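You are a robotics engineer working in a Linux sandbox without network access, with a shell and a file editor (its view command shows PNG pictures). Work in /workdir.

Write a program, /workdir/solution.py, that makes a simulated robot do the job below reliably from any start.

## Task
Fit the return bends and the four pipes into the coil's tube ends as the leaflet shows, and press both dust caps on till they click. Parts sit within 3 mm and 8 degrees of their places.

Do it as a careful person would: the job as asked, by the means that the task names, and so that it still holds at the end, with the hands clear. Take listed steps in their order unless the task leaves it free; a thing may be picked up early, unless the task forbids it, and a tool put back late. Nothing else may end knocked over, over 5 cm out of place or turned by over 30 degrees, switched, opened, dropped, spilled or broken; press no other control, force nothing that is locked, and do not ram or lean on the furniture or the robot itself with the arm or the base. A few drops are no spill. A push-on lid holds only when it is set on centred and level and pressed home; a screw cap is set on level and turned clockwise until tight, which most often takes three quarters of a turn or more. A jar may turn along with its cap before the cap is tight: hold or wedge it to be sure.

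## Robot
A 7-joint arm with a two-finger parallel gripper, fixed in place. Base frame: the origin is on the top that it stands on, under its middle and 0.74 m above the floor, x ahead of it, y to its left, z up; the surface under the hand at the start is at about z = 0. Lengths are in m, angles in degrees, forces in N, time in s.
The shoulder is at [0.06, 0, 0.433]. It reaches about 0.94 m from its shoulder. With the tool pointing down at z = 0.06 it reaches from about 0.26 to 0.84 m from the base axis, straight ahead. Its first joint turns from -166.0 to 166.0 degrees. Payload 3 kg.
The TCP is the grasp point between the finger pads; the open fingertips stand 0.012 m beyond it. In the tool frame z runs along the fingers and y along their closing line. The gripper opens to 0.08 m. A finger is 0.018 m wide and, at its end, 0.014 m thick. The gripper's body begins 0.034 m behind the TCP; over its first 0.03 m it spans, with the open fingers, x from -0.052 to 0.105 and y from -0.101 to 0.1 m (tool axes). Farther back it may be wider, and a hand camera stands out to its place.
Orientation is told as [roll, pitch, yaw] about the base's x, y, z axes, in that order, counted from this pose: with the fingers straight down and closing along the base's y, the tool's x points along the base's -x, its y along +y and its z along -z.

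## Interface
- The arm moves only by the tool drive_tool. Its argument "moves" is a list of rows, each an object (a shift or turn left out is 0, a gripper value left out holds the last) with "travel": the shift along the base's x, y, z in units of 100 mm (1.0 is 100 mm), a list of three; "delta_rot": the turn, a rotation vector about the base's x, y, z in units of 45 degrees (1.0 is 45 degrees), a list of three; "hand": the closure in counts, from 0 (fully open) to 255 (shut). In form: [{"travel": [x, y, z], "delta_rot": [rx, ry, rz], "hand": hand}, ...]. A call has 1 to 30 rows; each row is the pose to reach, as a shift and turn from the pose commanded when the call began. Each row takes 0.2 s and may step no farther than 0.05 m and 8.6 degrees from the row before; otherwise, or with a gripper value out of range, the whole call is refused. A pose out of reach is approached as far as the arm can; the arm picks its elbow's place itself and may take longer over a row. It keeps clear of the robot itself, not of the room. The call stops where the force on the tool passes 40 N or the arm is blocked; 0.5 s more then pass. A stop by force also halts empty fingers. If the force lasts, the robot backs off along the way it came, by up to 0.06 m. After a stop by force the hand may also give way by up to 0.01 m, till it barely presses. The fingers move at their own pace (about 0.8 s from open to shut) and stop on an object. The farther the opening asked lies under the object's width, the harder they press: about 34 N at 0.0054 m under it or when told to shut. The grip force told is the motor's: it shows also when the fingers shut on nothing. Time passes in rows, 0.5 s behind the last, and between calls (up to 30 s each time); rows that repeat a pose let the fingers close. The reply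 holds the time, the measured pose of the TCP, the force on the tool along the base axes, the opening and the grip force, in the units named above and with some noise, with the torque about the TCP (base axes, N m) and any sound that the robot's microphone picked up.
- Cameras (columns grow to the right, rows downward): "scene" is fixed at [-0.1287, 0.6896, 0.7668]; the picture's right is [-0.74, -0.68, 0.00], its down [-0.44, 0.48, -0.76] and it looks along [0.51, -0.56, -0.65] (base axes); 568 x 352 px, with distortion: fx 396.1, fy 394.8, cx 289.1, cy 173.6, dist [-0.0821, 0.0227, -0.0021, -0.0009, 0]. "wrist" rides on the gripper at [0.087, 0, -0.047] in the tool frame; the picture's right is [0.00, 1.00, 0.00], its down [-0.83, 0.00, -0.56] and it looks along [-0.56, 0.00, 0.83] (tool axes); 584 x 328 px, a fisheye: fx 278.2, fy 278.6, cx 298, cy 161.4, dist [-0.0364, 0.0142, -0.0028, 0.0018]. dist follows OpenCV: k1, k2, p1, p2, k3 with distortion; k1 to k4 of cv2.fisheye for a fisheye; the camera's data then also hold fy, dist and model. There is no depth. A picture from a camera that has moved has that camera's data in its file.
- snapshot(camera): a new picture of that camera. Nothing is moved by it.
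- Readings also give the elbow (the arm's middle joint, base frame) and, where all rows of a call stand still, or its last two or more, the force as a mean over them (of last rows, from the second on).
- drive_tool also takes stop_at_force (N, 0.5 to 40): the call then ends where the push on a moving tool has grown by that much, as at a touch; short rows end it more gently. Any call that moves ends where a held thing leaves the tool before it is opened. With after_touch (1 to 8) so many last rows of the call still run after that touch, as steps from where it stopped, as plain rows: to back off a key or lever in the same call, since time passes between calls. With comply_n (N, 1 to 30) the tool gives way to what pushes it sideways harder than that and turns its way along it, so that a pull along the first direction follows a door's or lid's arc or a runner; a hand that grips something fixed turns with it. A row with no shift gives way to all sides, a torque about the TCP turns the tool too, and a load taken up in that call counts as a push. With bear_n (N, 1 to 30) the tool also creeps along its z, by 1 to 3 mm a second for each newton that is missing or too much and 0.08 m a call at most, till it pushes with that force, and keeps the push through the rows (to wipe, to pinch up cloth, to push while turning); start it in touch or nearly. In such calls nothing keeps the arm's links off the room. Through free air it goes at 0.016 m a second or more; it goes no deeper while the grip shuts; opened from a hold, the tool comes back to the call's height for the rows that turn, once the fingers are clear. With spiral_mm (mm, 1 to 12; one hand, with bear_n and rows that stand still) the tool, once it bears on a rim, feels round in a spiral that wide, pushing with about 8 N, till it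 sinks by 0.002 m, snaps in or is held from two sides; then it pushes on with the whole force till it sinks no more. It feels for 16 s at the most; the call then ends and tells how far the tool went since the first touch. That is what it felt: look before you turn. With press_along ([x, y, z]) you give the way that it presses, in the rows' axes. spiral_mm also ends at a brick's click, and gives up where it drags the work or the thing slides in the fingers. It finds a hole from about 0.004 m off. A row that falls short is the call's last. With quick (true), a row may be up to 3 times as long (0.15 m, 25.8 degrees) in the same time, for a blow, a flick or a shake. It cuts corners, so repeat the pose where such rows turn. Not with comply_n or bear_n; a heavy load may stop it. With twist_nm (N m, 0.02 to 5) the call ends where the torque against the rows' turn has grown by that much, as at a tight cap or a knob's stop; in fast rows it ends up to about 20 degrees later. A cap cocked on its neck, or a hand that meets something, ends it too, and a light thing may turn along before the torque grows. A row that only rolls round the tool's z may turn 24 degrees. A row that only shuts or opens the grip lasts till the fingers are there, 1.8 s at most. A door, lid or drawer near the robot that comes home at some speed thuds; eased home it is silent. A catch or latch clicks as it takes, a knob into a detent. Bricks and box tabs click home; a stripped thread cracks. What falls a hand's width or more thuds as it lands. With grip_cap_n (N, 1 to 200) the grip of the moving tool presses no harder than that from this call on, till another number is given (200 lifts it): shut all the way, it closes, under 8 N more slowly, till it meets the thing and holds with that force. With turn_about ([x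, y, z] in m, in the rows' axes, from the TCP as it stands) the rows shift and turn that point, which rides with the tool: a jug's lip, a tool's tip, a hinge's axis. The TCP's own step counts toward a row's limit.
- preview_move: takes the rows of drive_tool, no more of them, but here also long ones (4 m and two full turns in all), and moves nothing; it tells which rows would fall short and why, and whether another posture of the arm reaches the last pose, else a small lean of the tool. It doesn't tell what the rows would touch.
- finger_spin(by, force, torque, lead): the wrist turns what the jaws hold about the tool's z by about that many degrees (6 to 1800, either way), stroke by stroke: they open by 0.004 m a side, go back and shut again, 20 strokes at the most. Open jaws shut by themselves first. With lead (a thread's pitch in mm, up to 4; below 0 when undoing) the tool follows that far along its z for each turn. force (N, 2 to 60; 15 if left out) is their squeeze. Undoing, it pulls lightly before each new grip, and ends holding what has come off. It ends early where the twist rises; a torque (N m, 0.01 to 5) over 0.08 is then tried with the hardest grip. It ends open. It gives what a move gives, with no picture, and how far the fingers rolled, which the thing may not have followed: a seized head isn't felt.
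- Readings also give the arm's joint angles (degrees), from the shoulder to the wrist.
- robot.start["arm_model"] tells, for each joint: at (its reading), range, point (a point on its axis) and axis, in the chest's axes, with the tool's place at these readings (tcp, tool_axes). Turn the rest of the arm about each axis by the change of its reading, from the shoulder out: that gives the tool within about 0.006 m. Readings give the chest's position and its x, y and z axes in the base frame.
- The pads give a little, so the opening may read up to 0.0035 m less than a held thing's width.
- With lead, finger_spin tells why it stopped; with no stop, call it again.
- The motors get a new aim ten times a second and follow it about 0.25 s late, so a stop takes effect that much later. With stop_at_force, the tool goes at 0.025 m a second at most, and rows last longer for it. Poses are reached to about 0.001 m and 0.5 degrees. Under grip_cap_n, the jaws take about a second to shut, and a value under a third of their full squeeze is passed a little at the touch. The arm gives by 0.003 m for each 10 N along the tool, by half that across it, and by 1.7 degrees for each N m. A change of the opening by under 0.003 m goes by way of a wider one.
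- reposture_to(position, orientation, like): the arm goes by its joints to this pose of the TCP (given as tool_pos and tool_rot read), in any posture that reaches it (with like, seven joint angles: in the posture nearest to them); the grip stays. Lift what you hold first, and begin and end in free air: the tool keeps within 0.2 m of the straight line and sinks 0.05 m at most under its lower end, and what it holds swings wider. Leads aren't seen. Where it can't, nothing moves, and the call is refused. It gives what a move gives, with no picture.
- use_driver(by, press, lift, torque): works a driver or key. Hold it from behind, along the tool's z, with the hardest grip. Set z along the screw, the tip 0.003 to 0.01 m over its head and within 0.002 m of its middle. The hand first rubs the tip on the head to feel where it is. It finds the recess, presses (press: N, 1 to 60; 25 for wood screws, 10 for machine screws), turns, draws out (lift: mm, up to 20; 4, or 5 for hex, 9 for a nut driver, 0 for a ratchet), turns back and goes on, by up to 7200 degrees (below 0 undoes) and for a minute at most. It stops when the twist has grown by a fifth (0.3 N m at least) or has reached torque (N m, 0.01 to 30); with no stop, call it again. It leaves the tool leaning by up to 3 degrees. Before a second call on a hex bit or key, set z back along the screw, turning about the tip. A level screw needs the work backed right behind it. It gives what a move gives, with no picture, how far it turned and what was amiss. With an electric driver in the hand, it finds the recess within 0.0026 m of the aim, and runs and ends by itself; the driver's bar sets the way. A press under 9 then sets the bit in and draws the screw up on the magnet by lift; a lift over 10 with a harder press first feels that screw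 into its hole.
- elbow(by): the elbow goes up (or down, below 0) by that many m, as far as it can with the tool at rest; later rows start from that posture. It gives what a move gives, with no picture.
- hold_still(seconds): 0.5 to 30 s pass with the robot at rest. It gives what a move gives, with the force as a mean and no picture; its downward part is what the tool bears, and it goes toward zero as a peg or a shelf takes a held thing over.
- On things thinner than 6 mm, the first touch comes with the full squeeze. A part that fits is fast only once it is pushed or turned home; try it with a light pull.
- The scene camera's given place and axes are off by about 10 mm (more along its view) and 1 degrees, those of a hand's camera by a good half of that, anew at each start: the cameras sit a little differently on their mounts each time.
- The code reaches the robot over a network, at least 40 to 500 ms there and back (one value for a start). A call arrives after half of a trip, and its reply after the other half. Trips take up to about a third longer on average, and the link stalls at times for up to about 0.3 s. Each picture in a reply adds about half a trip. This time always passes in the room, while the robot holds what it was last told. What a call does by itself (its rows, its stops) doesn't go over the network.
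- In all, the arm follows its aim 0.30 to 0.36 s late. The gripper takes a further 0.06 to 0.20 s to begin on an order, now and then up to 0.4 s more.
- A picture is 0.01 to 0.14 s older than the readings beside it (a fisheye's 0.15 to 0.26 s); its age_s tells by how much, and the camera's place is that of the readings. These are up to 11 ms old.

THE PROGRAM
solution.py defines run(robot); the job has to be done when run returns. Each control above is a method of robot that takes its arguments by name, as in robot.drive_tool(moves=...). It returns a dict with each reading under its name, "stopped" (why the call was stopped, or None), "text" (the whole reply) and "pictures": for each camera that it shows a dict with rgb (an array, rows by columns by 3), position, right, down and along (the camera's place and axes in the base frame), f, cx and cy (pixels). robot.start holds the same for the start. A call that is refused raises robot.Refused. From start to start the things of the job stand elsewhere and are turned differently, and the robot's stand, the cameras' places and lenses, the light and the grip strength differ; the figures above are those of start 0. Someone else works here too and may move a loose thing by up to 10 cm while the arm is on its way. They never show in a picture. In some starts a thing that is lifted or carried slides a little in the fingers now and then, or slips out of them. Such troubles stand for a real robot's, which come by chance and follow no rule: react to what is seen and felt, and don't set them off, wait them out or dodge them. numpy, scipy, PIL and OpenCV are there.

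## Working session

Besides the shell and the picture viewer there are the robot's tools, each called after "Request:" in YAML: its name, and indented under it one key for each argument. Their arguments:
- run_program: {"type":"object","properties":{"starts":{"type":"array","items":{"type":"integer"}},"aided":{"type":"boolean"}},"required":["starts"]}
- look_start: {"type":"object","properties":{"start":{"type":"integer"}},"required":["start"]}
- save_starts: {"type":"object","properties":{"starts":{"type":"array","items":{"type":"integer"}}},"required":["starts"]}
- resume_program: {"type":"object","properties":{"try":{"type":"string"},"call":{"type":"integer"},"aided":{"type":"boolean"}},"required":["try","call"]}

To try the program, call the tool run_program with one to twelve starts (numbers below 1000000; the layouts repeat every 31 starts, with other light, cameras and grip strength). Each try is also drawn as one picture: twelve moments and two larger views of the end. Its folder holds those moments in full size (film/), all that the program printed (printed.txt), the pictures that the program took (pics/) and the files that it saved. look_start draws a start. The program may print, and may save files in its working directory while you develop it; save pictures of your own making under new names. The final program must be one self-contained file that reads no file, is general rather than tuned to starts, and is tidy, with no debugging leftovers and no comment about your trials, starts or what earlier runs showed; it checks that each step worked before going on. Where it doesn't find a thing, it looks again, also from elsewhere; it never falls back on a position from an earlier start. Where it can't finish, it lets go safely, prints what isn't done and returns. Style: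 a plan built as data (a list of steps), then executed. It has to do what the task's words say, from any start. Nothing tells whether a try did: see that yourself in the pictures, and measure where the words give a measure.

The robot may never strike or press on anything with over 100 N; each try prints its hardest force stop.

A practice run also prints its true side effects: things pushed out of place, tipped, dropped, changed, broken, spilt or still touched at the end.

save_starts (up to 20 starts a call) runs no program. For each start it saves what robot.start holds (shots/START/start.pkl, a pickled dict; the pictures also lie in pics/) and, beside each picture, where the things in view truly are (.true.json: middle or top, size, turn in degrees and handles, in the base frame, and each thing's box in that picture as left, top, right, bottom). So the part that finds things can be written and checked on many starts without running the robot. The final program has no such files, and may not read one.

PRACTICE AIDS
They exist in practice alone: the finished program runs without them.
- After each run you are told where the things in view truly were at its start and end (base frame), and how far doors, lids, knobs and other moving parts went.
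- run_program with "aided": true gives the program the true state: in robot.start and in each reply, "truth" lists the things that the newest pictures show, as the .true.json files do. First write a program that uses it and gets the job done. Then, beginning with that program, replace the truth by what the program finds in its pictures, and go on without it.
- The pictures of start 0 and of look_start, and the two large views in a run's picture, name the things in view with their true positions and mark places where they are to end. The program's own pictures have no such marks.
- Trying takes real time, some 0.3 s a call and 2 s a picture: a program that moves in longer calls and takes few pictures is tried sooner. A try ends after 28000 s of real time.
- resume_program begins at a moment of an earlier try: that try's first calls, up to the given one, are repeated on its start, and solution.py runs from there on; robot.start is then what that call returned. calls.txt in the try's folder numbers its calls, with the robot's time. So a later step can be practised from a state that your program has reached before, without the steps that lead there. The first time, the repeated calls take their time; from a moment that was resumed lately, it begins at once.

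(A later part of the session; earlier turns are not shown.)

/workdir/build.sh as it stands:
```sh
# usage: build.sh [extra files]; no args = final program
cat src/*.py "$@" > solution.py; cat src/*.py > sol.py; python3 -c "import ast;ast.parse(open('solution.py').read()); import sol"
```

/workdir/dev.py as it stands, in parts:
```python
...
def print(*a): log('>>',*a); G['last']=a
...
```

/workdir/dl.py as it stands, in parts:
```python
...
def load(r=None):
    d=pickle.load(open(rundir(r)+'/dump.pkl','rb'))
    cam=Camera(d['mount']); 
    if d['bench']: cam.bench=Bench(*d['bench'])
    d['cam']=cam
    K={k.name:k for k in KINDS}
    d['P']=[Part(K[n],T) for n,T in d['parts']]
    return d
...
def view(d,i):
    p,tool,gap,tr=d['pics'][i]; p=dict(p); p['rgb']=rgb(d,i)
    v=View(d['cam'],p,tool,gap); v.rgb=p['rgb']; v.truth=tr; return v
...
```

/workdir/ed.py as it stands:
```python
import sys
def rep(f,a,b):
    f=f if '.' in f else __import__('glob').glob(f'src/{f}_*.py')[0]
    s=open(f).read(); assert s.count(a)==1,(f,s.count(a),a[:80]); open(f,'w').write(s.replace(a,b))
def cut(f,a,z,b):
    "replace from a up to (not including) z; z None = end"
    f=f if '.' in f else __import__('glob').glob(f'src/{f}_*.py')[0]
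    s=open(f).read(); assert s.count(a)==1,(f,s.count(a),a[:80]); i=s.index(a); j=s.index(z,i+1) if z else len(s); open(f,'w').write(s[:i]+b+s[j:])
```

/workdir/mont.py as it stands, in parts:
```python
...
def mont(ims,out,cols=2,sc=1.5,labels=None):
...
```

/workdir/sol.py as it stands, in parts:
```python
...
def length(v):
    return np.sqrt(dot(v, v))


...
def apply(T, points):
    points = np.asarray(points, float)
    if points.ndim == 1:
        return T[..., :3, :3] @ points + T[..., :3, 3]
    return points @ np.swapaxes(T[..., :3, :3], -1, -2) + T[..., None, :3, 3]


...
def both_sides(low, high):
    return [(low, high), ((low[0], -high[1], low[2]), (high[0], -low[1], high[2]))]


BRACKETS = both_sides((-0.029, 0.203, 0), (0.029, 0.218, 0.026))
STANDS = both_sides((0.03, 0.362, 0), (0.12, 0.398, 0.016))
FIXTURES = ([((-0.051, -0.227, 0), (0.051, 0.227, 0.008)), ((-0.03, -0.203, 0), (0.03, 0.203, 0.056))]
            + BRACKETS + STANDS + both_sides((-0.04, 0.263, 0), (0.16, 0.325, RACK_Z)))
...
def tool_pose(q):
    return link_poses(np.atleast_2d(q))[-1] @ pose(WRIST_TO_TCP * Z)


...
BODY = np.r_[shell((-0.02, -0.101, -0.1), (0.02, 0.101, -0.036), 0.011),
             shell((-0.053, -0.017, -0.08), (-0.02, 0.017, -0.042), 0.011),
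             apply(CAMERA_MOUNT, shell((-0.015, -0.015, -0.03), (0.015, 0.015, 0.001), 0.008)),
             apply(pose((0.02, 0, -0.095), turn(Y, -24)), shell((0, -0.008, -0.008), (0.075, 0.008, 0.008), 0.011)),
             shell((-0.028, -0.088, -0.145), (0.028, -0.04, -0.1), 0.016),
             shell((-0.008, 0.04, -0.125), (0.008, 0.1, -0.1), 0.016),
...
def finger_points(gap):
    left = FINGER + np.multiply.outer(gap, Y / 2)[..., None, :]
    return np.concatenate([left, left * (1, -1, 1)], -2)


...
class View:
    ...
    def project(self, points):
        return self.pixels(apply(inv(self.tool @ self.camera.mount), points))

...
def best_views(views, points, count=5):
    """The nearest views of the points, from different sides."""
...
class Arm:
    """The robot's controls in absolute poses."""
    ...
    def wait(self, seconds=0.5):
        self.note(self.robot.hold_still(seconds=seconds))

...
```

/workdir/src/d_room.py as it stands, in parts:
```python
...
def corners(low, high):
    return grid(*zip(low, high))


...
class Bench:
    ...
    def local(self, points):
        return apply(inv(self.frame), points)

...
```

Request:
run_program:
  starts: [41,49,53,57,36,38,42,44]

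```text
start 41: the program ran to its end; ended at 1116 s after 580 calls; force stops 0; side effects: none; picture: runs/019_start41/film.png
truly, at the start (base frame, m): thin inlet pipe middle [0.35, 0.43, 0.044], turned -90.0 degrees; outlet pipe middle [0.4, 0.43, 0.039], turned -90.0 degrees; thin inlet pipe middle [0.35, -0.33, 0.044], turned -90.0 degrees; outlet pipe middle [0.4, -0.33, 0.039], turned -90.0 degrees; return bend middle [0.415, 0.053, 0.022], turned 108.0 degrees; return bend middle [0.192, -0.269, 0.022], turned 86.0 degrees; return bend middle [0.181, 0.29, 0.022], turned -51.0 degrees; return bend middle [0.403, -0.003, 0.022], turned -147.0 degrees; return bend middle [0.384, 0.499, 0.022], turned 24.0 degrees; return bend middle [0.252, -0.345, 0.022], turned 8.0 degrees; return bend middle [0.206, 0.364, 0.022], turned 14.0 degrees; return bend middle [0.4, -0.086, 0.022], turned -139.0 degrees; return bend middle [0.089, 0.379, 0.022], turned 29.0 degrees; return bend middle [0.357, -0.19, 0.006], turned 36.0 degrees; dust cap middle [0.161, 0.117, 0.008], turned -52.0 degrees; leaflet middle [0.604, -0.171, 0.133], turned -88.0 degrees
truly, at the end (base frame, m): thin inlet pipe middle [0.286, -0.117, 0.1], turned -91.0 degrees; outlet pipe middle [0.314, -0.132, 0.095], turned -90.0 degrees; thin inlet pipe middle [0.286, 0.233, 0.1], turned -60.0 degrees; outlet pipe middle [0.314, 0.217, 0.095], turned -30.0 degrees; return bend middle [0.286, -0.069, 0.084], turned 90.0 degrees; return bend middle [0.286, 0.122, 0.084], turned -90.0 degrees; return bend middle [0.314, 0.106, 0.084], turned -90.0 degrees; return bend middle [0.314, -0.085, 0.084], turned 90.0 degrees; return bend middle [0.3, 0.034, 0.084], turned -30.0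 degrees; return bend middle [0.314, -0.022, 0.084], turned -90.0 degrees; return bend middle [0.286, -0.005, 0.084], turned 90.0 degrees; return bend middle [0.3, 0.066, 0.084], turned -30.0 degrees; return bend middle [0.314, 0.169, 0.084], turned 90.0 degrees; return bend middle [0.286, 0.185, 0.084], turned -90.0 degrees; dust cap middle [0.314, 0.217, 0.124], turned -19.0 degrees; dust cap middle [0.314, -0.132, 0.124], turned 38.0 degrees
('All the parts are in their places, and both caps have clicked.',)

start 49: the program ran to its end; ended at 787 s after 462 calls; force stops 0; side effects: none; picture: runs/019_start49/film.png
truly, at the start (base frame, m): thin inlet pipe middle [0.297, 0.198, 0.044], turned -45.0 degrees; outlet pipe middle [0.332, 0.233, 0.039], turned -45.0 degrees; thin inlet pipe middle [0.834, -0.339, 0.044], turned -45.0 degrees; outlet pipe middle [0.87, -0.304, 0.039], turned -45.0 degrees; return bend middle [0.207, -0.016, 0.022], turned 84.0 degrees; return bend middle [0.576, -0.256, 0.026], turned 46.0 degrees; return bend middle [0.308, -0.209, 0.022], turned 42.0 degrees; return bend middle [0.572, 0.047, 0.022], turned 53.0 degrees; return bend middle [0.493, 0.087, 0.022], turned 66.0 degrees; return bend middle [0.776, -0.349, 0.022], turned 168.0 degrees; return bend middle [0.223, 0.163, 0.022], turned -125.0 degrees; return bend middle [0.587, -0.027, 0.022], turned -133.0 degrees; return bend middle [0.365, 0.075, 0.022], turned -175.0 degrees; return bend middle [0.708, -0.135, 0.022], turned 28.0 degrees; dust cap middle [0.373, -0.182, 0.008], turned -126.0 degrees; dust cap middle [0.717, -0.429, 0.008], turned -82.0 degrees
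truly, at the end (base frame, m): thin inlet pipe middle [0.392, 0.013, 0.1], turned -45.0 degrees; outlet pipe middle [0.422, 0.022, 0.095], turned 15.0 degrees; thin inlet pipe middle [0.639, -0.234, 0.1], turned -15.0 degrees; outlet pipe middle [0.669, -0.225, 0.095], turned 76.0 degrees; return bend middle [0.47, -0.065, 0.084], turned -46.0 degrees; return bend middle [0.56, -0.155, 0.084], turned -45.0 degrees; return bend middle [0.519, -0.095, 0.084], turned 15.0 degrees; return bend middle [0.605, -0.2, 0.084], turned -45.0 degrees; return bend middle [0.501, -0.057, 0.084], turned 135.0 degrees; return bend middle [0.425, -0.021, 0.084], turned -45.0 degrees; return bend middle [0.542, -0.117, 0.084], turned -165.0 degrees; return bend middle [0.456, -0.012, 0.084], turned -45.0 degrees; return bend middle [0.591, -0.147, 0.084], turned 135.0 degrees; return bend middle [0.636, -0.192, 0.084], turned -45.0 degrees; dust cap middle [0.422, 0.022, 0.124], turned -127.0 degrees; dust cap middle [0.669, -0.225, 0.124], turned -87.0 degrees
('All the parts are in their places, and both caps have clicked.',)

start 53: the program ran to its end; ended at 1106 s after 561 calls; force stops 0; side effects: none; picture: runs/019_start53/film.png
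truly, at the start (base frame, m): thin inlet pipe middle [0.83, -0.35, 0.044], turned -180.0 degrees; outlet pipe middle [0.83, -0.4, 0.039], turned -180.0 degrees; thin inlet pipe middle [0.07, -0.35, 0.044], turned -180.0 degrees; outlet pipe middle [0.07, -0.4, 0.039], turned -180.0 degrees; return bend middle [0.439, -0.338, 0.03], turned 173.0 degrees; return bend middle [0.43, -0.443, 0.022], turned -146.0 degrees; return bend middle [0.847, -0.157, 0.022], turned 88.0 degrees; return bend middle [-0.019, -0.418, 0.022], turned -165.0 degrees; return bend middle [0.58, -0.442, 0.022], turned -70.0 degrees; return bend middle [0.009, -0.358, 0.022], turned -162.0 degrees; return bend middle [0.635, -0.428, 0.022], turned 98.0 degrees; return bend middle [0.278, -0.211, 0.022], turned -111.0 degrees; return bend middle [0.549, -0.181, 0.022], turned 5.0 degrees; return bend middle [0.418, -0.223, 0.022], turned 179.0 degrees; dust cap middle [0.67, -0.374, 0.008], turned -124.0 degrees; dust cap middle [0.123, -0.21, 0.008], turned -19.0 degrees
truly, at the end (base frame, m): thin inlet pipe middle [0.283, -0.286, 0.1], turned 60.0 degrees; outlet pipe middle [0.268, -0.314, 0.095], turned -60.0 degrees; thin inlet pipe middle [0.633, -0.287, 0.1], turned 180.0 degrees; outlet pipe middle [0.617, -0.314, 0.095], turned -119.0 degrees; return bend middle [0.395, -0.286, 0.084], turned 180.0 degrees; return bend middle [0.466, -0.3, 0.084], turned -120.0 degrees; return bend middle [0.585, -0.286, 0.084], turned 0.0 degrees; return bend middle [0.315, -0.314, 0.084], turned -180.0 degrees; return bend middle [0.434, -0.3, 0.084], turned 60.0 degrees; return bend middle [0.569, -0.314, 0.084], turned 0.0 degrees; return bend middle [0.378, -0.314, 0.084], turned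 0.0 degrees; return bend middle [0.506, -0.314, 0.084], turned 180.0 degrees; return bend middle [0.331, -0.286, 0.084], turned 0.0 degrees; return bend middle [0.521, -0.286, 0.084], turned 180.0 degrees; dust cap middle [0.617, -0.314, 0.124], turned -119.0 degrees; dust cap middle [0.268, -0.314, 0.124], turned -84.0 degrees
('All the parts are in their places, and both caps have clicked.',)

start 57: the program ran to its end; ended at 854 s after 501 calls; force stops 0; side effects: none; picture: runs/019_start57/film.png
truly, at the start (base frame, m): thin inlet pipe middle [0.35, 0.73, 0.044], turned -90.0 degrees; outlet pipe middle [0.4, 0.73, 0.039], turned -90.0 degrees; thin inlet pipe middle [0.35, -0.03, 0.044], turned -90.0 degrees; outlet pipe middle [0.4, -0.03, 0.039], turned -90.0 degrees; return bend middle [0.163, 0.354, 0.022], turned -162.0 degrees; return bend middle [0.239, 0.296, 0.027], turned 21.0 degrees; return bend middle [0.23, 0.75, 0.022], turned -4.0 degrees; return bend middle [0.188, 0.008, 0.022], turned -92.0 degrees; return bend middle [0.436, 0.498, 0.022], turned -126.0 degrees; return bend middle [0.4, 0.169, 0.022], turned 30.0 degrees; return bend middle [0.127, 0.463, 0.022], turned 138.0 degrees; return bend middle [0.4, 0.292, 0.022], turned -154.0 degrees; return bend middle [0.434, 0.333, 0.022], turned -9.0 degrees; return bend middle [0.277, -0.14, 0.022], turned 76.0 degrees; dust cap middle [0.13, 0.568, 0.008], turned -10.0 degrees; dust cap middle [0.192, 0.216, 0.008], turned 149.0 degrees
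truly, at the end (base frame, m): thin inlet pipe middle [0.286, 0.183, 0.1], turned 179.0 degrees; outlet pipe middle [0.314, 0.168, 0.095], turned 30.0 degrees; thin inlet pipe middle [0.286, 0.533, 0.1], turned -90.0 degrees; outlet pipe middle [0.314, 0.517, 0.095], turned -30.0 degrees; return bend middle [0.314, 0.279, 0.084], turned -90.0 degrees; return bend middle [0.3, 0.334, 0.084], turned -30.0 degrees; return bend middle [0.286, 0.485, 0.084], turned -90.0 degrees; return bend middle [0.3, 0.366, 0.084], turned -30.0 degrees; return bend middle [0.286, 0.421, 0.084], turned -90.0 degrees; return bend middle [0.314, 0.469, 0.084], turned 90.0 degrees; return bend middle [0.286, 0.294, 0.084], turned 90.0 degrees; return bend middle [0.314, 0.215, 0.084], turned 90.0 degrees; return bend middle [0.314, 0.406, 0.084], turned 90.0 degrees; return bend middle [0.286, 0.231, 0.084], turned 90.0 degrees; dust cap middle [0.314, 0.168, 0.124], turned 46.0 degrees; dust cap middle [0.314, 0.517, 0.124], turned 152.0 degrees
('All the parts are in their places, and both caps have clicked.',)

start 36: the program ran to its end; ended at 1193 s after 675 calls; force stops 1, the hardest at 40 N; side effects: none; picture: runs/019_start36/film.png
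truly, at the start (base frame, m): thin inlet pipe middle [0.35, 0.58, 0.044], turned -90.0 degrees; outlet pipe middle [0.4, 0.58, 0.039], turned -90.0 degrees; thin inlet pipe middle [0.35, -0.18, 0.044], turned -90.0 degrees; outlet pipe middle [0.4, -0.18, 0.039], turned -90.0 degrees; return bend middle [0.311, 0.714, 0.022], turned 127.0 degrees; return bend middle [0.194, -0.228, 0.022], turned -165.0 degrees; return bend middle [0.161, 0.399, 0.022], turned 162.0 degrees; return bend middle [0.214, 0.034, 0.022], turned 49.0 degrees; return bend middle [0.17, 0.589, 0.022], turned 7.0 degrees; return bend middle [0.455, -0.207, 0.022], turned -48.0 degrees; return bend middle [0.142, 0.307, 0.022], turned 126.0 degrees; return bend middle [0.451, 0.092, 0.022], turned 121.0 degrees; return bend middle [0.219, 0.484, 0.022], turned -99.0 degrees; return bend middle [0.395, 0.026, 0.022], turned -67.0 degrees; dust cap middle [0.413, 0.21, 0.008], turned -25.0 degrees; dust cap middle [0.207, -0.13, 0.008], turned -176.0 degrees
truly, at the end (base frame, m): thin inlet pipe middle [0.286, 0.034, 0.1], turned -120.0 degrees; outlet pipe middle [0.314, 0.018, 0.095], turned -90.0 degrees; thin inlet pipe middle [0.286, 0.382, 0.1], turned -30.0 degrees; outlet pipe middle [0.314, 0.367, 0.095], turned -31.0 degrees; return bend middle [0.313, 0.256, 0.084], turned 90.0 degrees; return bend middle [0.286, 0.335, 0.084], turned -90.0 degrees; return bend middle [0.314, 0.065, 0.084], turned 90.0 degrees; return bend middle [0.286, 0.271, 0.084], turned -90.0 degrees; return bend middle [0.314, 0.319, 0.084], turned -90.0 degrees; return bend middle [0.3, 0.184, 0.084], turned -30.0 degrees; return bend middle [0.3, 0.216, 0.084], turned 150.0 degrees; return bend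 middle [0.286, 0.081, 0.084], turned 90.0 degrees; return bend middle [0.314, 0.129, 0.084], turned -90.0 degrees; return bend middle [0.286, 0.144, 0.084], turned 90.0 degrees; dust cap middle [0.314, 0.367, 0.124], turned -24.0 degrees; dust cap middle [0.314, 0.018, 0.124], turned -170.0 degrees
('All the parts are in their places, and both caps have clicked.',)

start 38: the program ran to its end; ended at 1434 s after 784 calls; force stops 2, the hardest at 40 N; side effects: none; picture: runs/019_start38/film.png
truly, at the start (base frame, m): thin inlet pipe middle [0.3, 0.68, 0.044], turned -90.0 degrees; outlet pipe middle [0.35, 0.68, 0.039], turned -90.0 degrees; thin inlet pipe middle [0.3, -0.08, 0.044], turned -90.0 degrees; outlet pipe middle [0.35, -0.08, 0.039], turned -90.0 degrees; return bend middle [0.044, 0.521, 0.022], turned -166.0 degrees; return bend middle [0.223, -0.138, 0.022], turned 44.0 degrees; return bend middle [0.362, 0.345, 0.022], turned 22.0 degrees; return bend middle [0.293, 0.116, 0.03], turned 63.0 degrees; return bend middle [0.201, 0.276, 0.03], turned -91.0 degrees; return bend middle [0.331, -0.178, 0.022], turned 160.0 degrees; return bend middle [0.363, 0.644, 0.022], turned -167.0 degrees; return bend middle [0.364, 0.094, 0.022], turned -168.0 degrees; return bend middle [0.07, 0.366, 0.022], turned 101.0 degrees; return bend middle [0.357, 0.27, 0.022], turned -13.0 degrees; dust cap middle [0.331, 0.76, 0.008], turned 36.0 degrees; dust cap middle [0.358, 0.228, 0.008], turned -116.0 degrees
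truly, at the end (base frame, m): thin inlet pipe middle [0.236, 0.133, 0.1], turned -150.0 degrees; outlet pipe middle [0.264, 0.117, 0.095], turned 28.0 degrees; thin inlet pipe middle [0.236, 0.482, 0.1], turned 30.0 degrees; outlet pipe middle [0.264, 0.467, 0.095], turned -29.0 degrees; return bend middle [0.264, 0.419, 0.084], turned -90.0 degrees; return bend middle [0.236, 0.371, 0.084], turned -90.0 degrees; return bend middle [0.263, 0.165, 0.084], turned 90.0 degrees; return bend middle [0.236, 0.435, 0.084], turned -90.0 degrees; return bend middle [0.236, 0.244, 0.084], turned -90.0 degrees; return bend middle [0.236, 0.181, 0.084], turned -90.0 degrees; return bend middle [0.25, 0.316, 0.084], turned 150.0 degrees; return bend middle [0.264, 0.229, 0.084], turned -90.0 degrees; return bend middle [0.264, 0.356, 0.084], turned 90.0 degrees; return bend middle [0.25, 0.284, 0.084], turned -30.0 degrees; dust cap middle [0.264, 0.117, 0.124], turned 155.0 degrees; dust cap middle [0.264, 0.467, 0.124], turned -115.0 degrees
('All the parts are in their places, and both caps have clicked.',)

start 42: the program ran to its end; ended at 1153 s after 572 calls; force stops 0; side effects: none; picture: runs/019_start42/film.png
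truly, at the start (base frame, m): thin inlet pipe middle [0.764, 0.339, 0.044], turned -135.0 degrees; outlet pipe middle [0.799, 0.304, 0.039], turned -135.0 degrees; thin inlet pipe middle [0.226, -0.198, 0.044], turned -135.0 degrees; outlet pipe middle [0.262, -0.233, 0.039], turned -135.0 degrees; return bend middle [0.507, 0.427, 0.022], turned 2.0 degrees; return bend middle [0.241, 0.002, 0.006], turned 63.0 degrees; return bend middle [0.517, 0.318, 0.022], turned 129.0 degrees; return bend middle [0.495, -0.042, 0.022], turned 67.0 degrees; return bend middle [0.557, 0.129, 0.027], turned 87.0 degrees; return bend middle [0.273, -0.383, 0.022], turned 142.0 degrees; return bend middle [0.65, 0.153, 0.022], turned -2.0 degrees; return bend middle [0.529, 0.036, 0.022], turned -164.0 degrees; return bend middle [0.719, 0.387, 0.022], turned 80.0 degrees; return bend middle [0.173, -0.057, 0.022], turned -105.0 degrees; dust cap middle [0.466, 0.29, 0.008], turned 53.0 degrees; dust cap middle [0.38, 0.155, 0.008], turned -115.0 degrees
truly, at the end (base frame, m): thin inlet pipe middle [0.332, -0.002, 0.1], turned -165.0 degrees; outlet pipe middle [0.34, -0.033, 0.095], turned -15.0 degrees; thin inlet pipe middle [0.579, 0.245, 0.1], turned 15.0 degrees; outlet pipe middle [0.587, 0.214, 0.095], turned -75.0 degrees; return bend middle [0.366, 0.032, 0.084], turned 44.0 degrees; return bend middle [0.545, 0.211, 0.084], turned -135.0 degrees; return bend middle [0.419, 0.046, 0.084], turned -135.0 degrees; return bend middle [0.374, 0.001, 0.084], turned 45.0 degrees; return bend middle [0.448, 0.095, 0.084], turned 105.0 degrees; return bend middle [0.509, 0.136, 0.084], turned 45.0 degrees; return bend middle [0.554, 0.18, 0.084], turned -135.0 degrees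; return bend middle [0.471, 0.117, 0.084], turned -75.0 degrees; return bend middle [0.5, 0.166, 0.084], turned 45.0 degrees; return bend middle [0.411, 0.077, 0.084], turned -135.0 degrees; dust cap middle [0.587, 0.214, 0.124], turned 140.0 degrees; dust cap middle [0.34, -0.033, 0.124], turned 63.0 degrees
('All the parts are in their places, and both caps have clicked.',)

start 44: the program ran to its end; ended at 1101 s after 539 calls; force stops 0; side effects: none; picture: runs/019_start44/film.png
truly, at the start (base frame, m): thin inlet pipe middle [0.35, 0.13, 0.044], turned -90.0 degrees; outlet pipe middle [0.4, 0.13, 0.039], turned -90.0 degrees; thin inlet pipe middle [0.35, -0.63, 0.044], turned -90.0 degrees; outlet pipe middle [0.4, -0.63, 0.039], turned -90.0 degrees; return bend middle [0.378, -0.173, 0.006], turned -79.0 degrees; return bend middle [0.226, -0.297, 0.026], turned -8.0 degrees; return bend middle [0.423, -0.07, 0.022], turned -173.0 degrees; return bend middle [0.351, -0.339, 0.03], turned 92.0 degrees; return bend middle [0.302, 0.226, 0.022], turned 28.0 degrees; return bend middle [0.445, -0.309, 0.022], turned 73.0 degrees; return bend middle [0.182, -0.098, 0.022], turned 67.0 degrees; return bend middle [0.43, -0.703, 0.022], turned 136.0 degrees; return bend middle [0.398, 0.217, 0.022], turned -67.0 degrees; return bend middle [0.149, -0.505, 0.022], turned 80.0 degrees; dust cap middle [0.435, -0.187, 0.008], turned -140.0 degrees; dust cap middle [0.205, -0.583, 0.008], turned 2.0 degrees
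truly, at the end (base frame, m): thin inlet pipe middle [0.286, -0.417, 0.1], turned -89.0 degrees; outlet pipe middle [0.314, -0.433, 0.095], turned -30.0 degrees; thin inlet pipe middle [0.286, -0.067, 0.1], turned 90.0 degrees; outlet pipe middle [0.314, -0.083, 0.095], turned -90.0 degrees; return bend middle [0.286, -0.179, 0.084], turned -90.0 degrees; return bend middle [0.3, -0.266, 0.084], turned -30.0 degrees; return bend middle [0.314, -0.321, 0.084], turned 90.0 degrees; return bend middle [0.3, -0.234, 0.084], turned 150.0 degrees; return bend middle [0.286, -0.115, 0.084], turned 91.0 degrees; return bend middle [0.286, -0.369, 0.084], turned 90.0 degrees; return bend middle [0.314, -0.131, 0.084], turned 90.0 degrees; return bend middle [0.314, -0.385, 0.084], turned 90.0 degrees; return bend middle [0.314, -0.194, 0.084], turned -90.0 degrees; return bend middle [0.286, -0.305, 0.084], turned 90.0 degrees; dust cap middle [0.314, -0.083, 0.124], turned -20.0 degrees; dust cap middle [0.314, -0.433, 0.124], turned 2.0 degrees
('All the parts are in their places, and both caps have clicked.',)
```

```bash
cd /workdir && cp -r src src_019; W=170 python3 brief.py 19 | grep -v REFUSED; grep -c REFUSED runs/019*/log.txt
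```

```text
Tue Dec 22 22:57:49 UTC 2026
## 36 L5 spirals 2  958 c674 p86 end cpu 97
c74 p20 == across 1 [-.085 -.167 .023] t0 cost 4.2 5.4 .3 w12 [4 -0 42] tilt5 DETOUR [-.22 .26 0] t0
c133 p26 == across 2 [-.158 .107 .023] t0 cost .5 .3 .0 w44 [-0 -1 26] tilt20
c150 p27   row 12: the force on the tool passed its limit at 40 N (the readings are from after the stop)[.9 .8 -.8] [48.1 23.4 -4.5 152.8 -9.2 23.5 -7.1]
c306 p40 == front 3 [-.106 -.428 .023] t0 cost .9 .3 2.0 w44 [-0 -1 30] tilt10
c320 p41  reposture_to the held thing left the tool[-.2 -1.9 -2.1] [-27.6 2.5 2.2 139.5 2.4 37.5 -81.4]
c320 p41 >> the bend slipped out of the fingers
c331 p44 == front 3 [-.215 .265 .023] t0 cost .7 .3 2.3 w44 [0 0 30] tilt0
c353 p45 press False 9.2
c364 p45   row 4: the held thing left the tool[1.4 .0 -1.1] [48.5 23.9 -2.2 159.1 -14.8 -2.6 -114.4]
c365 p45 >> the bend slipped out of the fingers
c385 p51 == front 3 [-.026 .073 .086] t30 cost 4.7 2.1 .1 w12 [2 0 44] tilt15 DETOUR [-.18 .27 0] t0
c468 p59 == right outlet pipe [.1 .38 .042] t0 cost .7 .3 .4 w16 [1 -1 52] tilt30
c488 p60 press True 2.7
c521 p63 == right inlet pipe [.05 .38 .033] t0 cost .4 .2 3.1 w12 [-1 1 44] tilt15
c619 p75 == left dust cap [.113 .01 .008] t0 cost .0 .4 .2 w21 [0 0 15] tilt0
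c663 p83 seat False right outlet pipe 6 m0.68
## 38 L7 spirals 3 1112 c781 p114 end cpu 131
c71 p20 == across 1 [.043 -.183 .03] t1 cost 2.5 3.4 .1 w44 [-0 -2 31] tilt10 DETOUR [-.21 .14 0] t0
c78 p21   row 3: the force on the tool passed its limit at 40 N (the readings are from after the stop)[.2 -.5 .2] [9.3 35.0 3.7 163.3 -23.5 -9.9 -117.8]
c80 p21 >> the fingers did not get hold of the bend
c99 p27 == across 1 [-.049 -.024 .031] t1 cost 1.2 2.9 .1 w44 [0 1 29] tilt5 DETOUR [-.21 .14 0] t0
c160 p33 == across 2 [.043 -.184 .03] t1 cost 2.1 3.6 .1 w44 [0 3 31] tilt15
c170 p34 >> the fingers did not get hold of the bend
c299 p47 == front 1 [.081 -.478 .023] t0 cost .7 .2 1.8 w44 [0 0 30] tilt0
c324 p48 press True 6.4
c329 p49 seat False front 1 1 m0.09
c340 p52 seat False front 1 3 m0.22
c340 p52 >> the front 1 does not sit right
c361 p58 == front 1 [-.004 -.119 .09] t33 cost 4.5 1.3 .3 w44 [0 10 23] tilt45 DETOUR [-.16 .23 0] t0
c443 p66 == front 3 [.042 -.183 .031] t2 cost 2.6 2.8 1.8 w44 [-0 -5 30] tilt30
c454 p67 >> the fingers did not get hold of the bend
c490 p72 == front 4 [.043 -.184 .03] t2 cost 2.7 6.9 1.7 w44 [0 6 30] tilt35
c498 p73   row 3: the force on the tool passed its limit at 40 N (the readings are from after the stop)[.3 .6 -.4] [-23.4 40.1 27.2 153.3 -5.9 21.7 36.6]
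c500 p73 >> the fingers did not get hold of the bend
c510 p76 == front 4 [.043 -.184 .031] t1 cost 2.5 3.9 2.6 w44 [-0 -4 31] tilt25
c520 p77 >> the fingers did not get hold of the bend
c531 p80 == front 4 [.042 -.183 .03] t3 cost 7.4 1.4 .4 w44 [-0 -0 30] tilt13 DETOUR [-.19 .18 0] t0
c585 p86 == right outlet pipe [.1 .38 .042] t0 cost 1.0 .2 .3 w16 [1 -1 52] tilt30
c603 p87 press True -2.2
c633 p90 == right inlet pipe [.05 .38 .033] t0 cost .5 .2 4.5 w12 [-1 0 44] tilt15
c722 p102 == left dust cap [.107 -.072 .008] t0 cost .3 2.2 .2 w21 [1 -0 15] tilt15
c727 p103 >> the dust cap is not where it was
## 41 L10 spirals 0  872 c576 p76 end cpu 104
c68 p20 == across 1 dust cap [-.139 .067 .008] t0 cost 4.5 5.7 .3 w21 [0 0 22] tilt39 DETOUR [-.13 .43 0] t0
c161 p30 == back 2 [-.048 -.395 .023] t0 cost 1.1 .3 1.8 w12 [0 0 40] tilt0
c248 p38 == front 2 [-.094 .314 .023] t0 cost 2.3 .2 4.4 w12 [15 0 36] tilt0
c301 p42 == front 4 [.057 -.24 .006] t90 cost 15.1 2.2 .3 w52 [-3 10 19] tilt77 DETOUR [-.07 -.48 .01] t90
c334 p46 == front 4 [-.057 -.493 .006] t90 cost 7.1 .4 .2 w44 [0 10 22] tilt50 DETOUR [-0 .17 .07] t0
c437 p56 == right inlet pipe [.05 .38 .033] t0 cost .0 .1 5.2 w12 [0 0 44] tilt0
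## 42 L11 spirals 2  902 c571 p76 end cpu 107
c70 p20 == across 1 [-.087 -.318 .023] t0 cost 4.2 4.2 .4 w44 [-0 -8 29] tilt48 DETOUR [-.22 .09 0] t0
c306 p42 == front 4 [-.082 -.228 .006] t90 cost 13.1 4.2 .1 w52 [6 8 21] tilt90 DETOUR [-.2 .09 .01] t90
c314 p43 >> the fingers did not get hold of the bend
c315 p43 !route [-58.0 25.0 37.0 166.0 -112.0 16.0 -124.0] [41.0 13.0 -16.0 158.0 -29.0 47.0 -89.0]
c328 p46 == front 4 [-.082 -.229 .006] t90 cost 14.6 4.1 .3 w52 [3 10 19] tilt97 DETOUR [-.22 .07 .01] t90
c364 p50 == front 4 [-.218 .092 .006] t90 cost 2.1 1.3 2.5 w44 [0 10 23] tilt45
c380 p51 press True 2.6
c437 p56 == right inlet pipe [.05 .38 .033] t0 cost .4 .1 2.8 w12 [-1 -1 44] tilt15
## 44 L13 spirals 0  840 c539 p72 end cpu 83
c68 p20 == across 1 [-.118 .152 .023] t0 cost 1.9 6.6 .4 w44 [-0 -3 30] tilt30 DETOUR [-.16 -.16 0] t0
c192 p32 == back 3 [.098 .467 .023] t0 cost 1.0 .2 .5 w12 [0 0 40] tilt0
c214 p33 press True 3.5
c266 p38 == front 2 [.079 .078 .006] t90 cost 3.1 1.3 4.2 w44 [0 10 23] tilt80
c275 p39 >> the bend cannot be put there as it is held
c284 p39 press True -5.0
c362 p48 == right outlet pipe [.1 .38 .042] t0 cost .1 .1 .2 w16 [0 0 52] tilt0
c377 p49 press True 2.7
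## 49 L18 spirals 4  675 c462 p61 end cpu 72
## 53 L22 spirals 2  846 c561 p68 end cpu 77
c73 p20 == across 1 [.038 -.011 .031] t4 cost 3.4 1.2 .2 w44 [-0 -7 27] tilt14 DETOUR [-.22 .08 0] t0
## 57 L26 spirals 0  727 c501 p68 end cpu 81
c70 p20 == across 1 dust cap [-.107 -.133 .008] t0 cost 6.1 6.0 .2 w21 [-5 0 21] tilt0 DETOUR [-.21 .04 0] t0
runs/019_start36/log.txt:1
runs/019_start38/log.txt:3
runs/019_start41/log.txt:4
runs/019_start42/log.txt:1
runs/019_start44/log.txt:0
runs/019_start49/log.txt:0
runs/019_start53/log.txt:0
runs/019_start57/log.txt:0
```

```bash
cd /workdir && V=1 W=260 python3 brief.py 19_36 | awk '/^c13[3-9]|^c1[4-6][0-9] |^c3[3-6][0-9] /'; sed -n '133,160p' runs/019_start36/calls.txt | cut -c1-220; V=1 W=260 python3 brief.py 19_38 | awk '/^c7[0-9] |^c1[6][0-9] |^c170|^c(299|3[0-2][0-9]) |^c4[4-5][0-9] |^c49[0-9] |^c51[0-9] /'
```

```text
c133 p26 == across 2 [-.158 .107 .023] t0 cost .5 .3 .0 w44 [-0 -1 26] tilt20
c150 p27   row 12: the force on the tool passed its limit at 40 N (the readings are from after the stop)[.9 .8 -.8] [48.1 23.4 -4.5 152.8 -9.2 23.5 -7.1]
c155 p28 == back 1 [-.139 .199 .023] t0 cost 1.7 .3 .3 w12 [1 0 40] tilt30
c331 p44 == front 3 [-.215 .265 .023] t0 cost .7 .3 2.3 w44 [0 0 30] tilt0
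c352 p45   row 7: TOUCH[.3 -.1 .9]
c353 p45 press False 9.2
c363 p45   row 7: TOUCH[-.2 .0 -.1]
c364 p45   row 4: the held thing left the tool[1.4 .0 -1.1] [48.5 23.9 -2.2 159.1 -14.8 -2.6 -114.4]
c365 p45 >> the bend slipped out of the fingers
133 243.8 s snapshot
134 249.9 s reposture_to
135 251.3 s reposture_to
136 251.4 s preview_move
137 252.5 s drive_tool
138 252.6 s snapshot
139 255.1 s drive_tool
140 256.3 s drive_tool
141 257.5 s drive_tool
142 259.4 s drive_tool
143 261.5 s drive_tool
144 264.6 s drive_tool
145 266.3 s reposture_to
146 266.4 s preview_move
147 269.1 s drive_tool
148 270.2 s drive_tool
149 271.6 s drive_tool
150 274.5 s drive_tool
151 275.4 s drive_tool
152 276.8 s drive_tool
153 280.4 s drive_tool
154 281.5 s hold_still
155 281.6 s snapshot
156 290.5 s reposture_to
157 290.6 s preview_move
158 292.2 s drive_tool
159 292.2 s snapshot
160 294.7 s drive_tool
c71 p20 == across 1 [.043 -.183 .03] t1 cost 2.5 3.4 .1 w44 [-0 -2 31] tilt10 DETOUR [-.21 .14 0] t0
c78 p21   row 3: the force on the tool passed its limit at 40 N (the readings are from after the stop)[.2 -.5 .2] [9.3 35.0 3.7 163.3 -23.5 -9.9 -117.8]
c160 p33 == across 2 [.043 -.184 .03] t1 cost 2.1 3.6 .1 w44 [0 3 31] tilt15
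c168 p34   row 3: TOUCH[-.1 -.3 .8]
c170 p34 >> the fingers did not get hold of the bend
c299 p47 == front 1 [.081 -.478 .023] t0 cost .7 .2 1.8 w44 [0 0 30] tilt0
c314 p48 !REFUSED reposture_to it found no way there; nothing moved [80 17 -46 155 -137 -18 -6] [21.9 -44.4 5.6 168.8 -11.8 5.2 -12.5]
c315 p48 !REFUSED reposture_to it found no way there; nothing moved [80 17 -46 155 -137 -18 -6] [49.9 -14 -18.8 162.7 -70.4 -6.7 -12.7]
c323 p48   row 7: TOUCH[.0 .1 .9]
c324 p48   row 4: it sank and bears again or is held from two sides[-.8 -.8 1.7] [37.1 24.1 -7.6 154.8 -121.9 -3.1 -25.1]
c324 p48 press True 6.4
c329 p49 seat False front 1 1 m0.09
c443 p66 == front 3 [.042 -.183 .031] t2 cost 2.6 2.8 1.8 w44 [-0 -5 30] tilt30
c452 p67   row 3: TOUCH[.3 .5 .9]
c454 p67 >> the fingers did not get hold of the bend
c490 p72 == front 4 [.043 -.184 .03] t2 cost 2.7 6.9 1.7 w44 [0 6 30] tilt35
c498 p73   row 3: the force on the tool passed its limit at 40 N (the readings are from after the stop)[.3 .6 -.4] [-23.4 40.1 27.2 153.3 -5.9 21.7 36.6]
c510 p76 == front 4 [.043 -.184 .031] t1 cost 2.5 3.9 2.6 w44 [-0 -4 31] tilt25
c518 p77   row 3: TOUCH[.5 .8 3.4]
```

```bash
cd /workdir && cat mont.py hv.py; cat > cv.py <<'EOF'
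# crops round a bench point:  cv.py RUN x y z half idx...   (no idx: best views)
from dl import *
from mont import mont
d=load(sys.argv[1]); b=d['cam'].bench; p=apply(b.frame,np.array(sys.argv[2:5],float)); h=float(sys.argv[5])
idx=[int(a) for a in sys.argv[6:]]
if not idx:
    V=[view(d,i) for i in range(len(d['pics']))]; idx=[V.index(v) for v in best_views(V,p[None]+[[0,0,.02]],6)]
ims=[]
for i in idx:
    v=view(d,i); c=v.project(p); r=h/length(p-v.eye)*280; S=200/r
    M=np.array([[S,0,200-S*c[0]],[0,S,200-S*c[1]]]); im=cv2.warpAffine(v.rgb,M,(400,400),flags=cv2.INTER_CUBIC)
    import os
    if not os.environ.get('RAW'):
      for lo,hi in FIXTURES:
        C=corners(lo,hi)
        for a in C:
            for e in C:
                if (a!=e).sum()==1:
                    uv=v.project(apply(b.frame,np.linspace(a,e,int(length(a-e)/.002)+2)))@M[:,:2].T+M[:,2]
                    for u in uv: cv2.circle(im,tuple(np.int32(u)),0,(255,0,255),1)
    ims.append(im)
mont(ims,'pics/c.png',3,1,[str(i) for i in idx])
EOF
python3 cv.py 19_38 .03 -.2 .025 .05
```

```text
import sys,pickle,numpy as np,cv2
def mont(ims,out,cols=2,sc=1.5,labels=None):
    ims=[cv2.resize(np.ascontiguousarray(i),None,fx=sc,fy=sc,interpolation=cv2.INTER_CUBIC if sc>=1 else cv2.INTER_AREA) for i in ims]
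    h=max(i.shape[0] for i in ims);w=max(i.shape[1] for i in ims)
    W=np.zeros((h*((len(ims)+cols-1)//cols),w*cols,3),np.uint8)
    for k,i in enumerate(ims):
        if i.ndim==2: i=np.dstack([i]*3)
        if labels: cv2.putText(i,str(labels[k]),(3,14),0,.5,(255,0,255),1)
        W[k//cols*h:k//cols*h+i.shape[0],k%cols*w:k%cols*w+i.shape[1]]=i
    cv2.imwrite(out,W[...,::-1])
from dl import *
from mont import mont
K={k.name:k for k in KINDS}
def crop(v,c,items,h=80,s=3):
    u=v.project(c); M=np.array([[s,0,s*(h-u[0])],[0,s,s*(h-u[1])]]); im=cv2.warpAffine(v.rgb,M,(2*h*s,2*h*s),flags=cv2.INTER_CUBIC)
    for pcs,col in items:
        for p in v.project(v.outline(pcs)[0]): cv2.circle(im,tuple(int(round(x)) for x in M@[*p,1]),1,col,-1)
    return im
if __name__=='__main__':
    ims=[]
    for arg in sys.argv[1:]:
      r,*ii=arg.split(','); d=load(r)
      for i,k,a,b,*_ in d['extra']:
        if str(i+1) in ii:
            v=view(d,i); k=K[k]; ims.append(crop(v,apply(v.tool@a,k.middle),[(apply(v.tool@a,k.pieces),(0,255,0)),(apply(v.tool@b,k.pieces),(0,120,255))][:1+(a is not b)]))
    mont(ims,'pics/m.png',3,1)
```

View /workdir/pics/c.png

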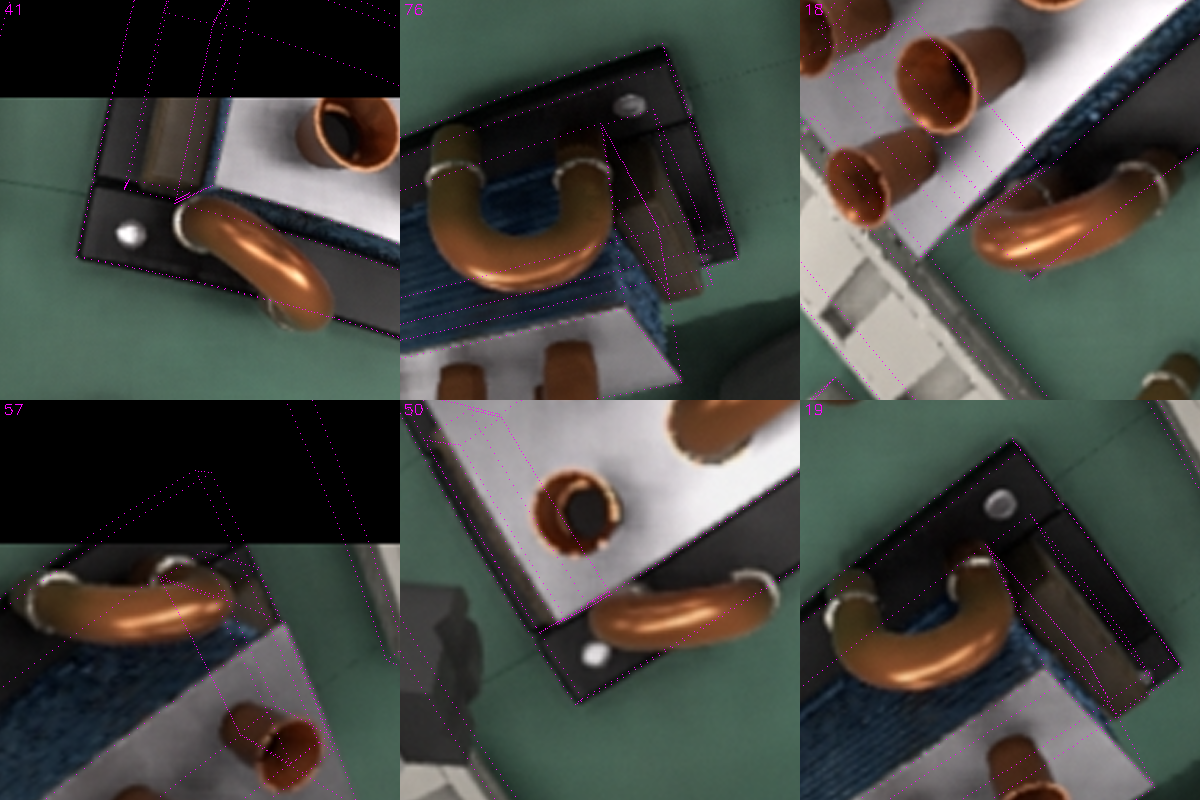

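```bash
cd /workdir && cat > t1.py <<'EOF'
from dl import *
d=load('19_38'); b=d['cam'].bench
for c,n,m,like,q,t in d['Q']:
    if c in (77,78,167,168,451,452,497,498,517,518,538,539,540,541):
        T=tool_pose(np.array(q))[0]; out=[]
        for gap in (.048,.062):
            F=b.local(apply(T,finger_points(gap))); F=F[F[:,1]<-.19]; low=F[F[:,2]<F[:,2].min()+.004]
            out.append((low.min(0)*1e3).round(1)); out.append((low.max(0)*1e3).round(1)[:2])
        B=b.local(apply(T,BODY))
        print(c,n,m,(b.local(T[:3,3])*1e3).round(1),*out,B[:,2].min().round(3))
EOF
python3 t1.py; RAW=1 python3 cv.py 19_38 .0 -.21 .02 .035 76 19 41 20 33 66
```

```text
77 drive_tool 2 [  51.1 -186.    63.2] [  24.  -223.4   50.1] [  46.7 -202.6] [  20.8 -229.6   50.2] [  43.5 -208.8] 0.081
78 drive_tool 3 [  44.8 -183.8   41.8] [  17.7 -221.2   28.8] [  40.3 -200.5] [  14.5 -227.5   28.9] [  37.2 -206.7] 0.06
167 drive_tool 2 [  51.4 -187.8   63.4] [  27.1 -224.8   49.7] [  46.6 -205.6] [  23.9 -231.    49.7] [  43.4 -211.9] 0.092
168 drive_tool 3 [  46.  -185.5   42.1] [  21.7 -222.5   28.5] [  41.3 -203.4] [  18.6 -228.8   28.5] [  38.1 -209.6] 0.071
451 drive_tool 2 [  53.7 -189.    62.7] [  32.1 -224.2   47.4] [  45.5 -209.5] [  28.9 -230.4   47.3] [  42.4 -215.7] 0.07
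452 drive_tool 3 [  48.7 -185.2   42.4] [  27.2 -220.4   27.1] [  40.6 -204.3] [  24.  -226.6   27.1] [  37.4 -210.5] 0.049
497 drive_tool 2 [  54.2 -188.6   61. ] [  34.8 -224.    46.8] [  45.5 -209.3] [  31.6 -230.3   47.1] [  42.3 -215.6] 0.065
498 drive_tool 3 [  48.7 -186.3   39.9] [  29.2 -221.7   25.8] [  39.9 -207.1] [  26. -228.   26.] [  36.7 -213.3] 0.044
517 drive_tool 2 [  51.8 -188.3   61.9] [  30.8 -223.8   47.1] [  44.4 -207.7] [  27.5 -230.    47.1] [  41.1 -213.9] 0.052
518 drive_tool 3 [  47.8 -186.3   42.1] [  26.8 -221.9   27.3] [  40.4 -205.8] [  23.5 -228.1   27.3] [  37.1 -211.9] 0.033
538 drive_tool 2 [  49.3 -181.3   61. ] [  36.6 -220.7   49.2] [  51.1 -204.1] [  35.3 -227.6   49.8] [  49.8 -211. ] 0.082
539 drive_tool 2 [  49.9 -183.    61.8] [  37.  -222.4   50. ] [  51.6 -205.8] [  35.7 -229.2   50.6] [  50.2 -212.6] 0.082
540 drive_tool 3 [  43.  -184.4   38. ] [  30.2 -223.8   26.2] [  44.7 -207.2] [  28.9 -230.6   26.8] [  43.4 -214. ] 0.059
541 drive_tool 2 [  43.4 -182.7   37.6] [  30.6 -222.2   25.8] [  45.1 -205.6] [  29.3 -229.    26.4] [  43.8 -212.4] 0.058
```

View /workdir/pics/c.png

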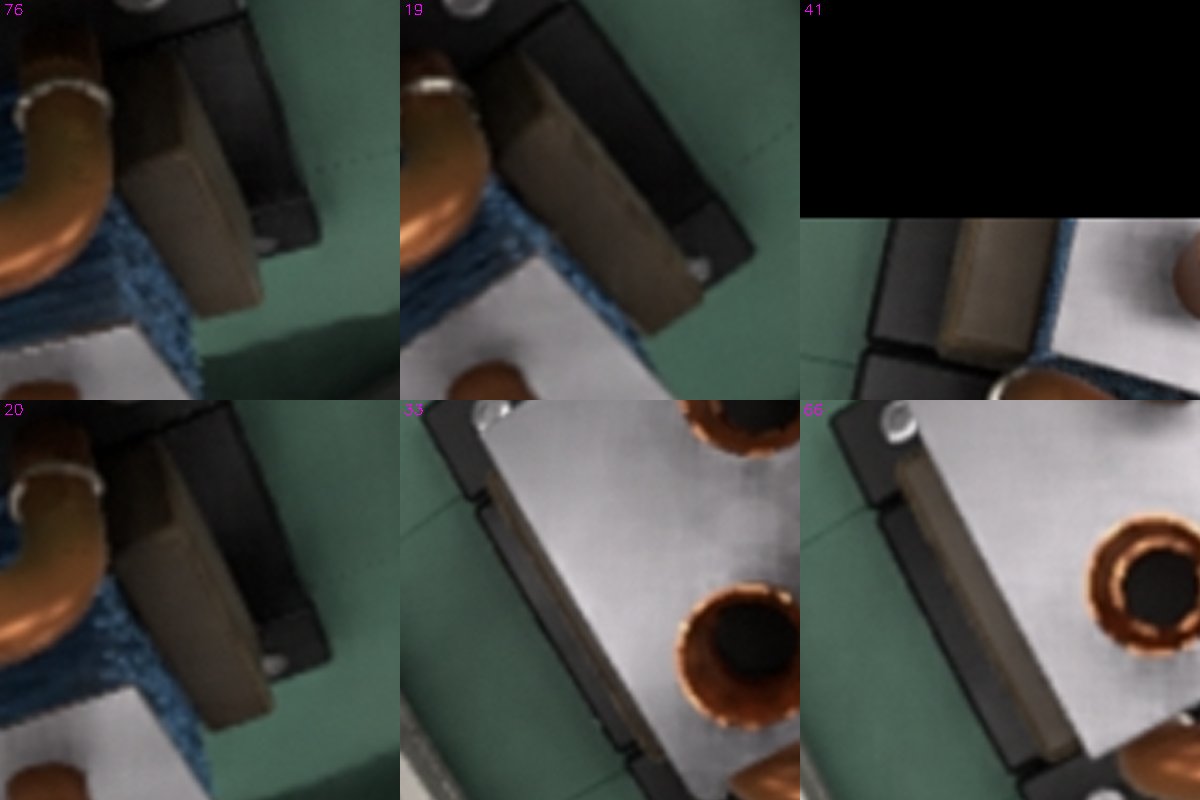

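```bash
cd /workdir && cat > t1.py <<'EOF'
from dl import *
from scipy.optimize import least_squares
d=load('19_38'); b=d['cam'].bench; p=apply(b.frame,np.array([0,-.21,.02])); h=.035
def tri(obs):
    V=[view(d,i) for i,_ in obs]; U=[v.project(p)+(np.array(u)-200)/(200/(h/length(p-v.eye)*280)) for v,(i,u) in zip(V,obs)]
    r=least_squares(lambda x:np.concatenate([v.project(x)-u for v,u in zip(V,U)]),p,x_scale=.001); print((b.local(r.x)*1e3).round(1),r.fun.round(1))
tri([(76,(187,148)),(19,(160,110)),(41,(142,352)),(20,(182,128)),(66,(248,358))])
tri([(76,(262,298)),(19,(302,295)),(20,(272,308)),(66,(97,66))])
EOF
python3 t1.py
```

```text
[  28.9 -214.5   29.1] [ 0.6  0.3 -1.6  0.   0.7 -2.2 -0.3 -0.7 -0.1  1.9]
[ -28.6 -214.2   27.3] [-0.2 -0.1  0.1  0.6 -0.1 -0.4 -0.2  0.2]
```

```bash
cd /workdir && cat > e3.py <<'EOF'
from ed import *
rep('b','BRACKETS = both_sides((-0.029, 0.203, 0), (0.029, 0.218, 0.026))','BRACKETS = both_sides((-0.031, 0.203, 0), (0.031, 0.217, 0.03))')
EOF
python3 e3.py; sed -n '346,366p' runs/019_start36/calls.txt | tr '\n' ';'; echo; sed -n '312,330p' runs/019_start38/calls.txt | tr '\n' ';'
cat > dev_x.py <<'EOF'

np.set_printoptions(precision=4,suppress=True,linewidth=200)
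def run(robot):
    arm=Arm(robot); n=[0]
    def see(tag):
        arm.wait(); r=robot.snapshot(camera='wrist'); cv2.imwrite('x%d.png'%n[0],np.asarray(r['pictures']['wrist']['rgb'])[...,::-1]); n[0]+=1
        t=min(r['truth'],key=lambda t:length(arm.tool[:3,3]-t['centre']))
        print(tag,arm.tool[:3,3],arm.tool[:3,0].round(2),'rel',((t['centre']-arm.tool[:3,3])*1e3).round(1),t['yaw'],t['tilt'],arm.gap)
    see('start')
EOF
sh build.sh dev_x.py
```

```text
346 619.9 s preview_move;347 622.7 s drive_tool;348 623.8 s drive_tool;349 625.2 s drive_tool;350 626.4 s drive_tool;351 627.5 s drive_tool;352 629.6 s drive_tool;353 644.3 s drive_tool;354 647.6 s drive_tool;355 648.8 s reposture_to;356 648.9 s preview_move;357 651.6 s drive_tool;358 652.8 s drive_tool;359 653.9 s drive_tool;360 655.3 s drive_tool;361 656.4 s drive_tool;362 657.6 s drive_tool;363 659.5 s drive_tool;364 677.6 s drive_tool;365 681.3 s drive_tool;366 682.8 s drive_tool;
312 573.4 s drive_tool;313 577.4 s reposture_to;314 580.4 s reposture_to;315 582.9 s reposture_to;316 584.8 s reposture_to;317 586.5 s reposture_to;318 586.6 s preview_move;319 589.3 s drive_tool;320 590.7 s drive_tool;321 591.9 s drive_tool;322 593.1 s drive_tool;323 595.1 s drive_tool;324 608.5 s drive_tool;325 609.5 s drive_tool;326 610.9 s drive_tool;327 614.4 s drive_tool;328 615.5 s hold_still;329 615.6 s snapshot;330 619.2 s reposture_to;
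```

Request:
resume_program:
  try: "019_start36"
  call: 351
  aided: true

```text
start 36: the program ran to its end; ended at 629 s after 2 calls; force stops 1, the hardest at 40 N; side effects: rb bend3 is still touched; picture: runs/020_start36/film.png
truly, at the start (base frame, m): thin inlet pipe middle [0.35, 0.58, 0.044], turned -90.0 degrees; outlet pipe middle [0.4, 0.58, 0.039], turned -90.0 degrees; thin inlet pipe middle [0.35, -0.18, 0.044], turned -90.0 degrees; outlet pipe middle [0.4, -0.18, 0.039], turned -90.0 degrees; return bend middle [0.311, 0.714, 0.022], turned 127.0 degrees; return bend middle [0.194, -0.228, 0.022], turned -165.0 degrees; return bend middle [0.161, 0.399, 0.022], turned 162.0 degrees; return bend middle [0.214, 0.034, 0.022], turned 49.0 degrees; return bend middle [0.17, 0.589, 0.022], turned 7.0 degrees; return bend middle [0.455, -0.207, 0.022], turned -48.0 degrees; return bend middle [0.142, 0.307, 0.022], turned 126.0 degrees; return bend middle [0.451, 0.092, 0.022], turned 121.0 degrees; return bend middle [0.219, 0.484, 0.022], turned -99.0 degrees; return bend middle [0.395, 0.026, 0.022], turned -67.0 degrees; dust cap middle [0.413, 0.21, 0.008], turned -25.0 degrees; dust cap middle [0.207, -0.13, 0.008], turned -176.0 degrees
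truly, at the end (base frame, m): thin inlet pipe middle [0.35, 0.58, 0.044], turned -90.0 degrees; outlet pipe middle [0.4, 0.58, 0.039], turned -90.0 degrees; thin inlet pipe middle [0.35, -0.18, 0.044], turned -90.0 degrees; outlet pipe middle [0.4, -0.18, 0.039], turned -90.0 degrees; return bend middle [0.314, 0.256, 0.084], turned 90.0 degrees; return bend middle [0.438, -0.394, 0.006], turned -29.0 degrees; return bend middle [0.314, 0.065, 0.084], turned 90.0 degrees; return bend middle [0.286, 0.271, 0.102], turned -84.0 degrees; return bend middle [0.314, 0.319, 0.084], turned -90.0 degrees; return bend middle [0.3, 0.184, 0.084], turned -30.0 degrees; return bend middle [0.3, 0.216, 0.084], turned 150.0 degrees; return bend middle [0.286, 0.081, 0.084], turned 90.0 degrees; return bend middle [0.314, 0.129, 0.084], turned -90.0 degrees; return bend middle [0.286, 0.144, 0.084], turned 90.0 degrees; dust cap middle [0.413, 0.21, 0.008], turned -25.0 degrees; circuit chart middle [0.598, 0.453, 0.133], turned -92.0 degrees
start [0.2861 0.2712 0.111 ] [ 1. -0.  0.] rel [-0.1 -0.2 -9. ] -84.0 0 0.043
```

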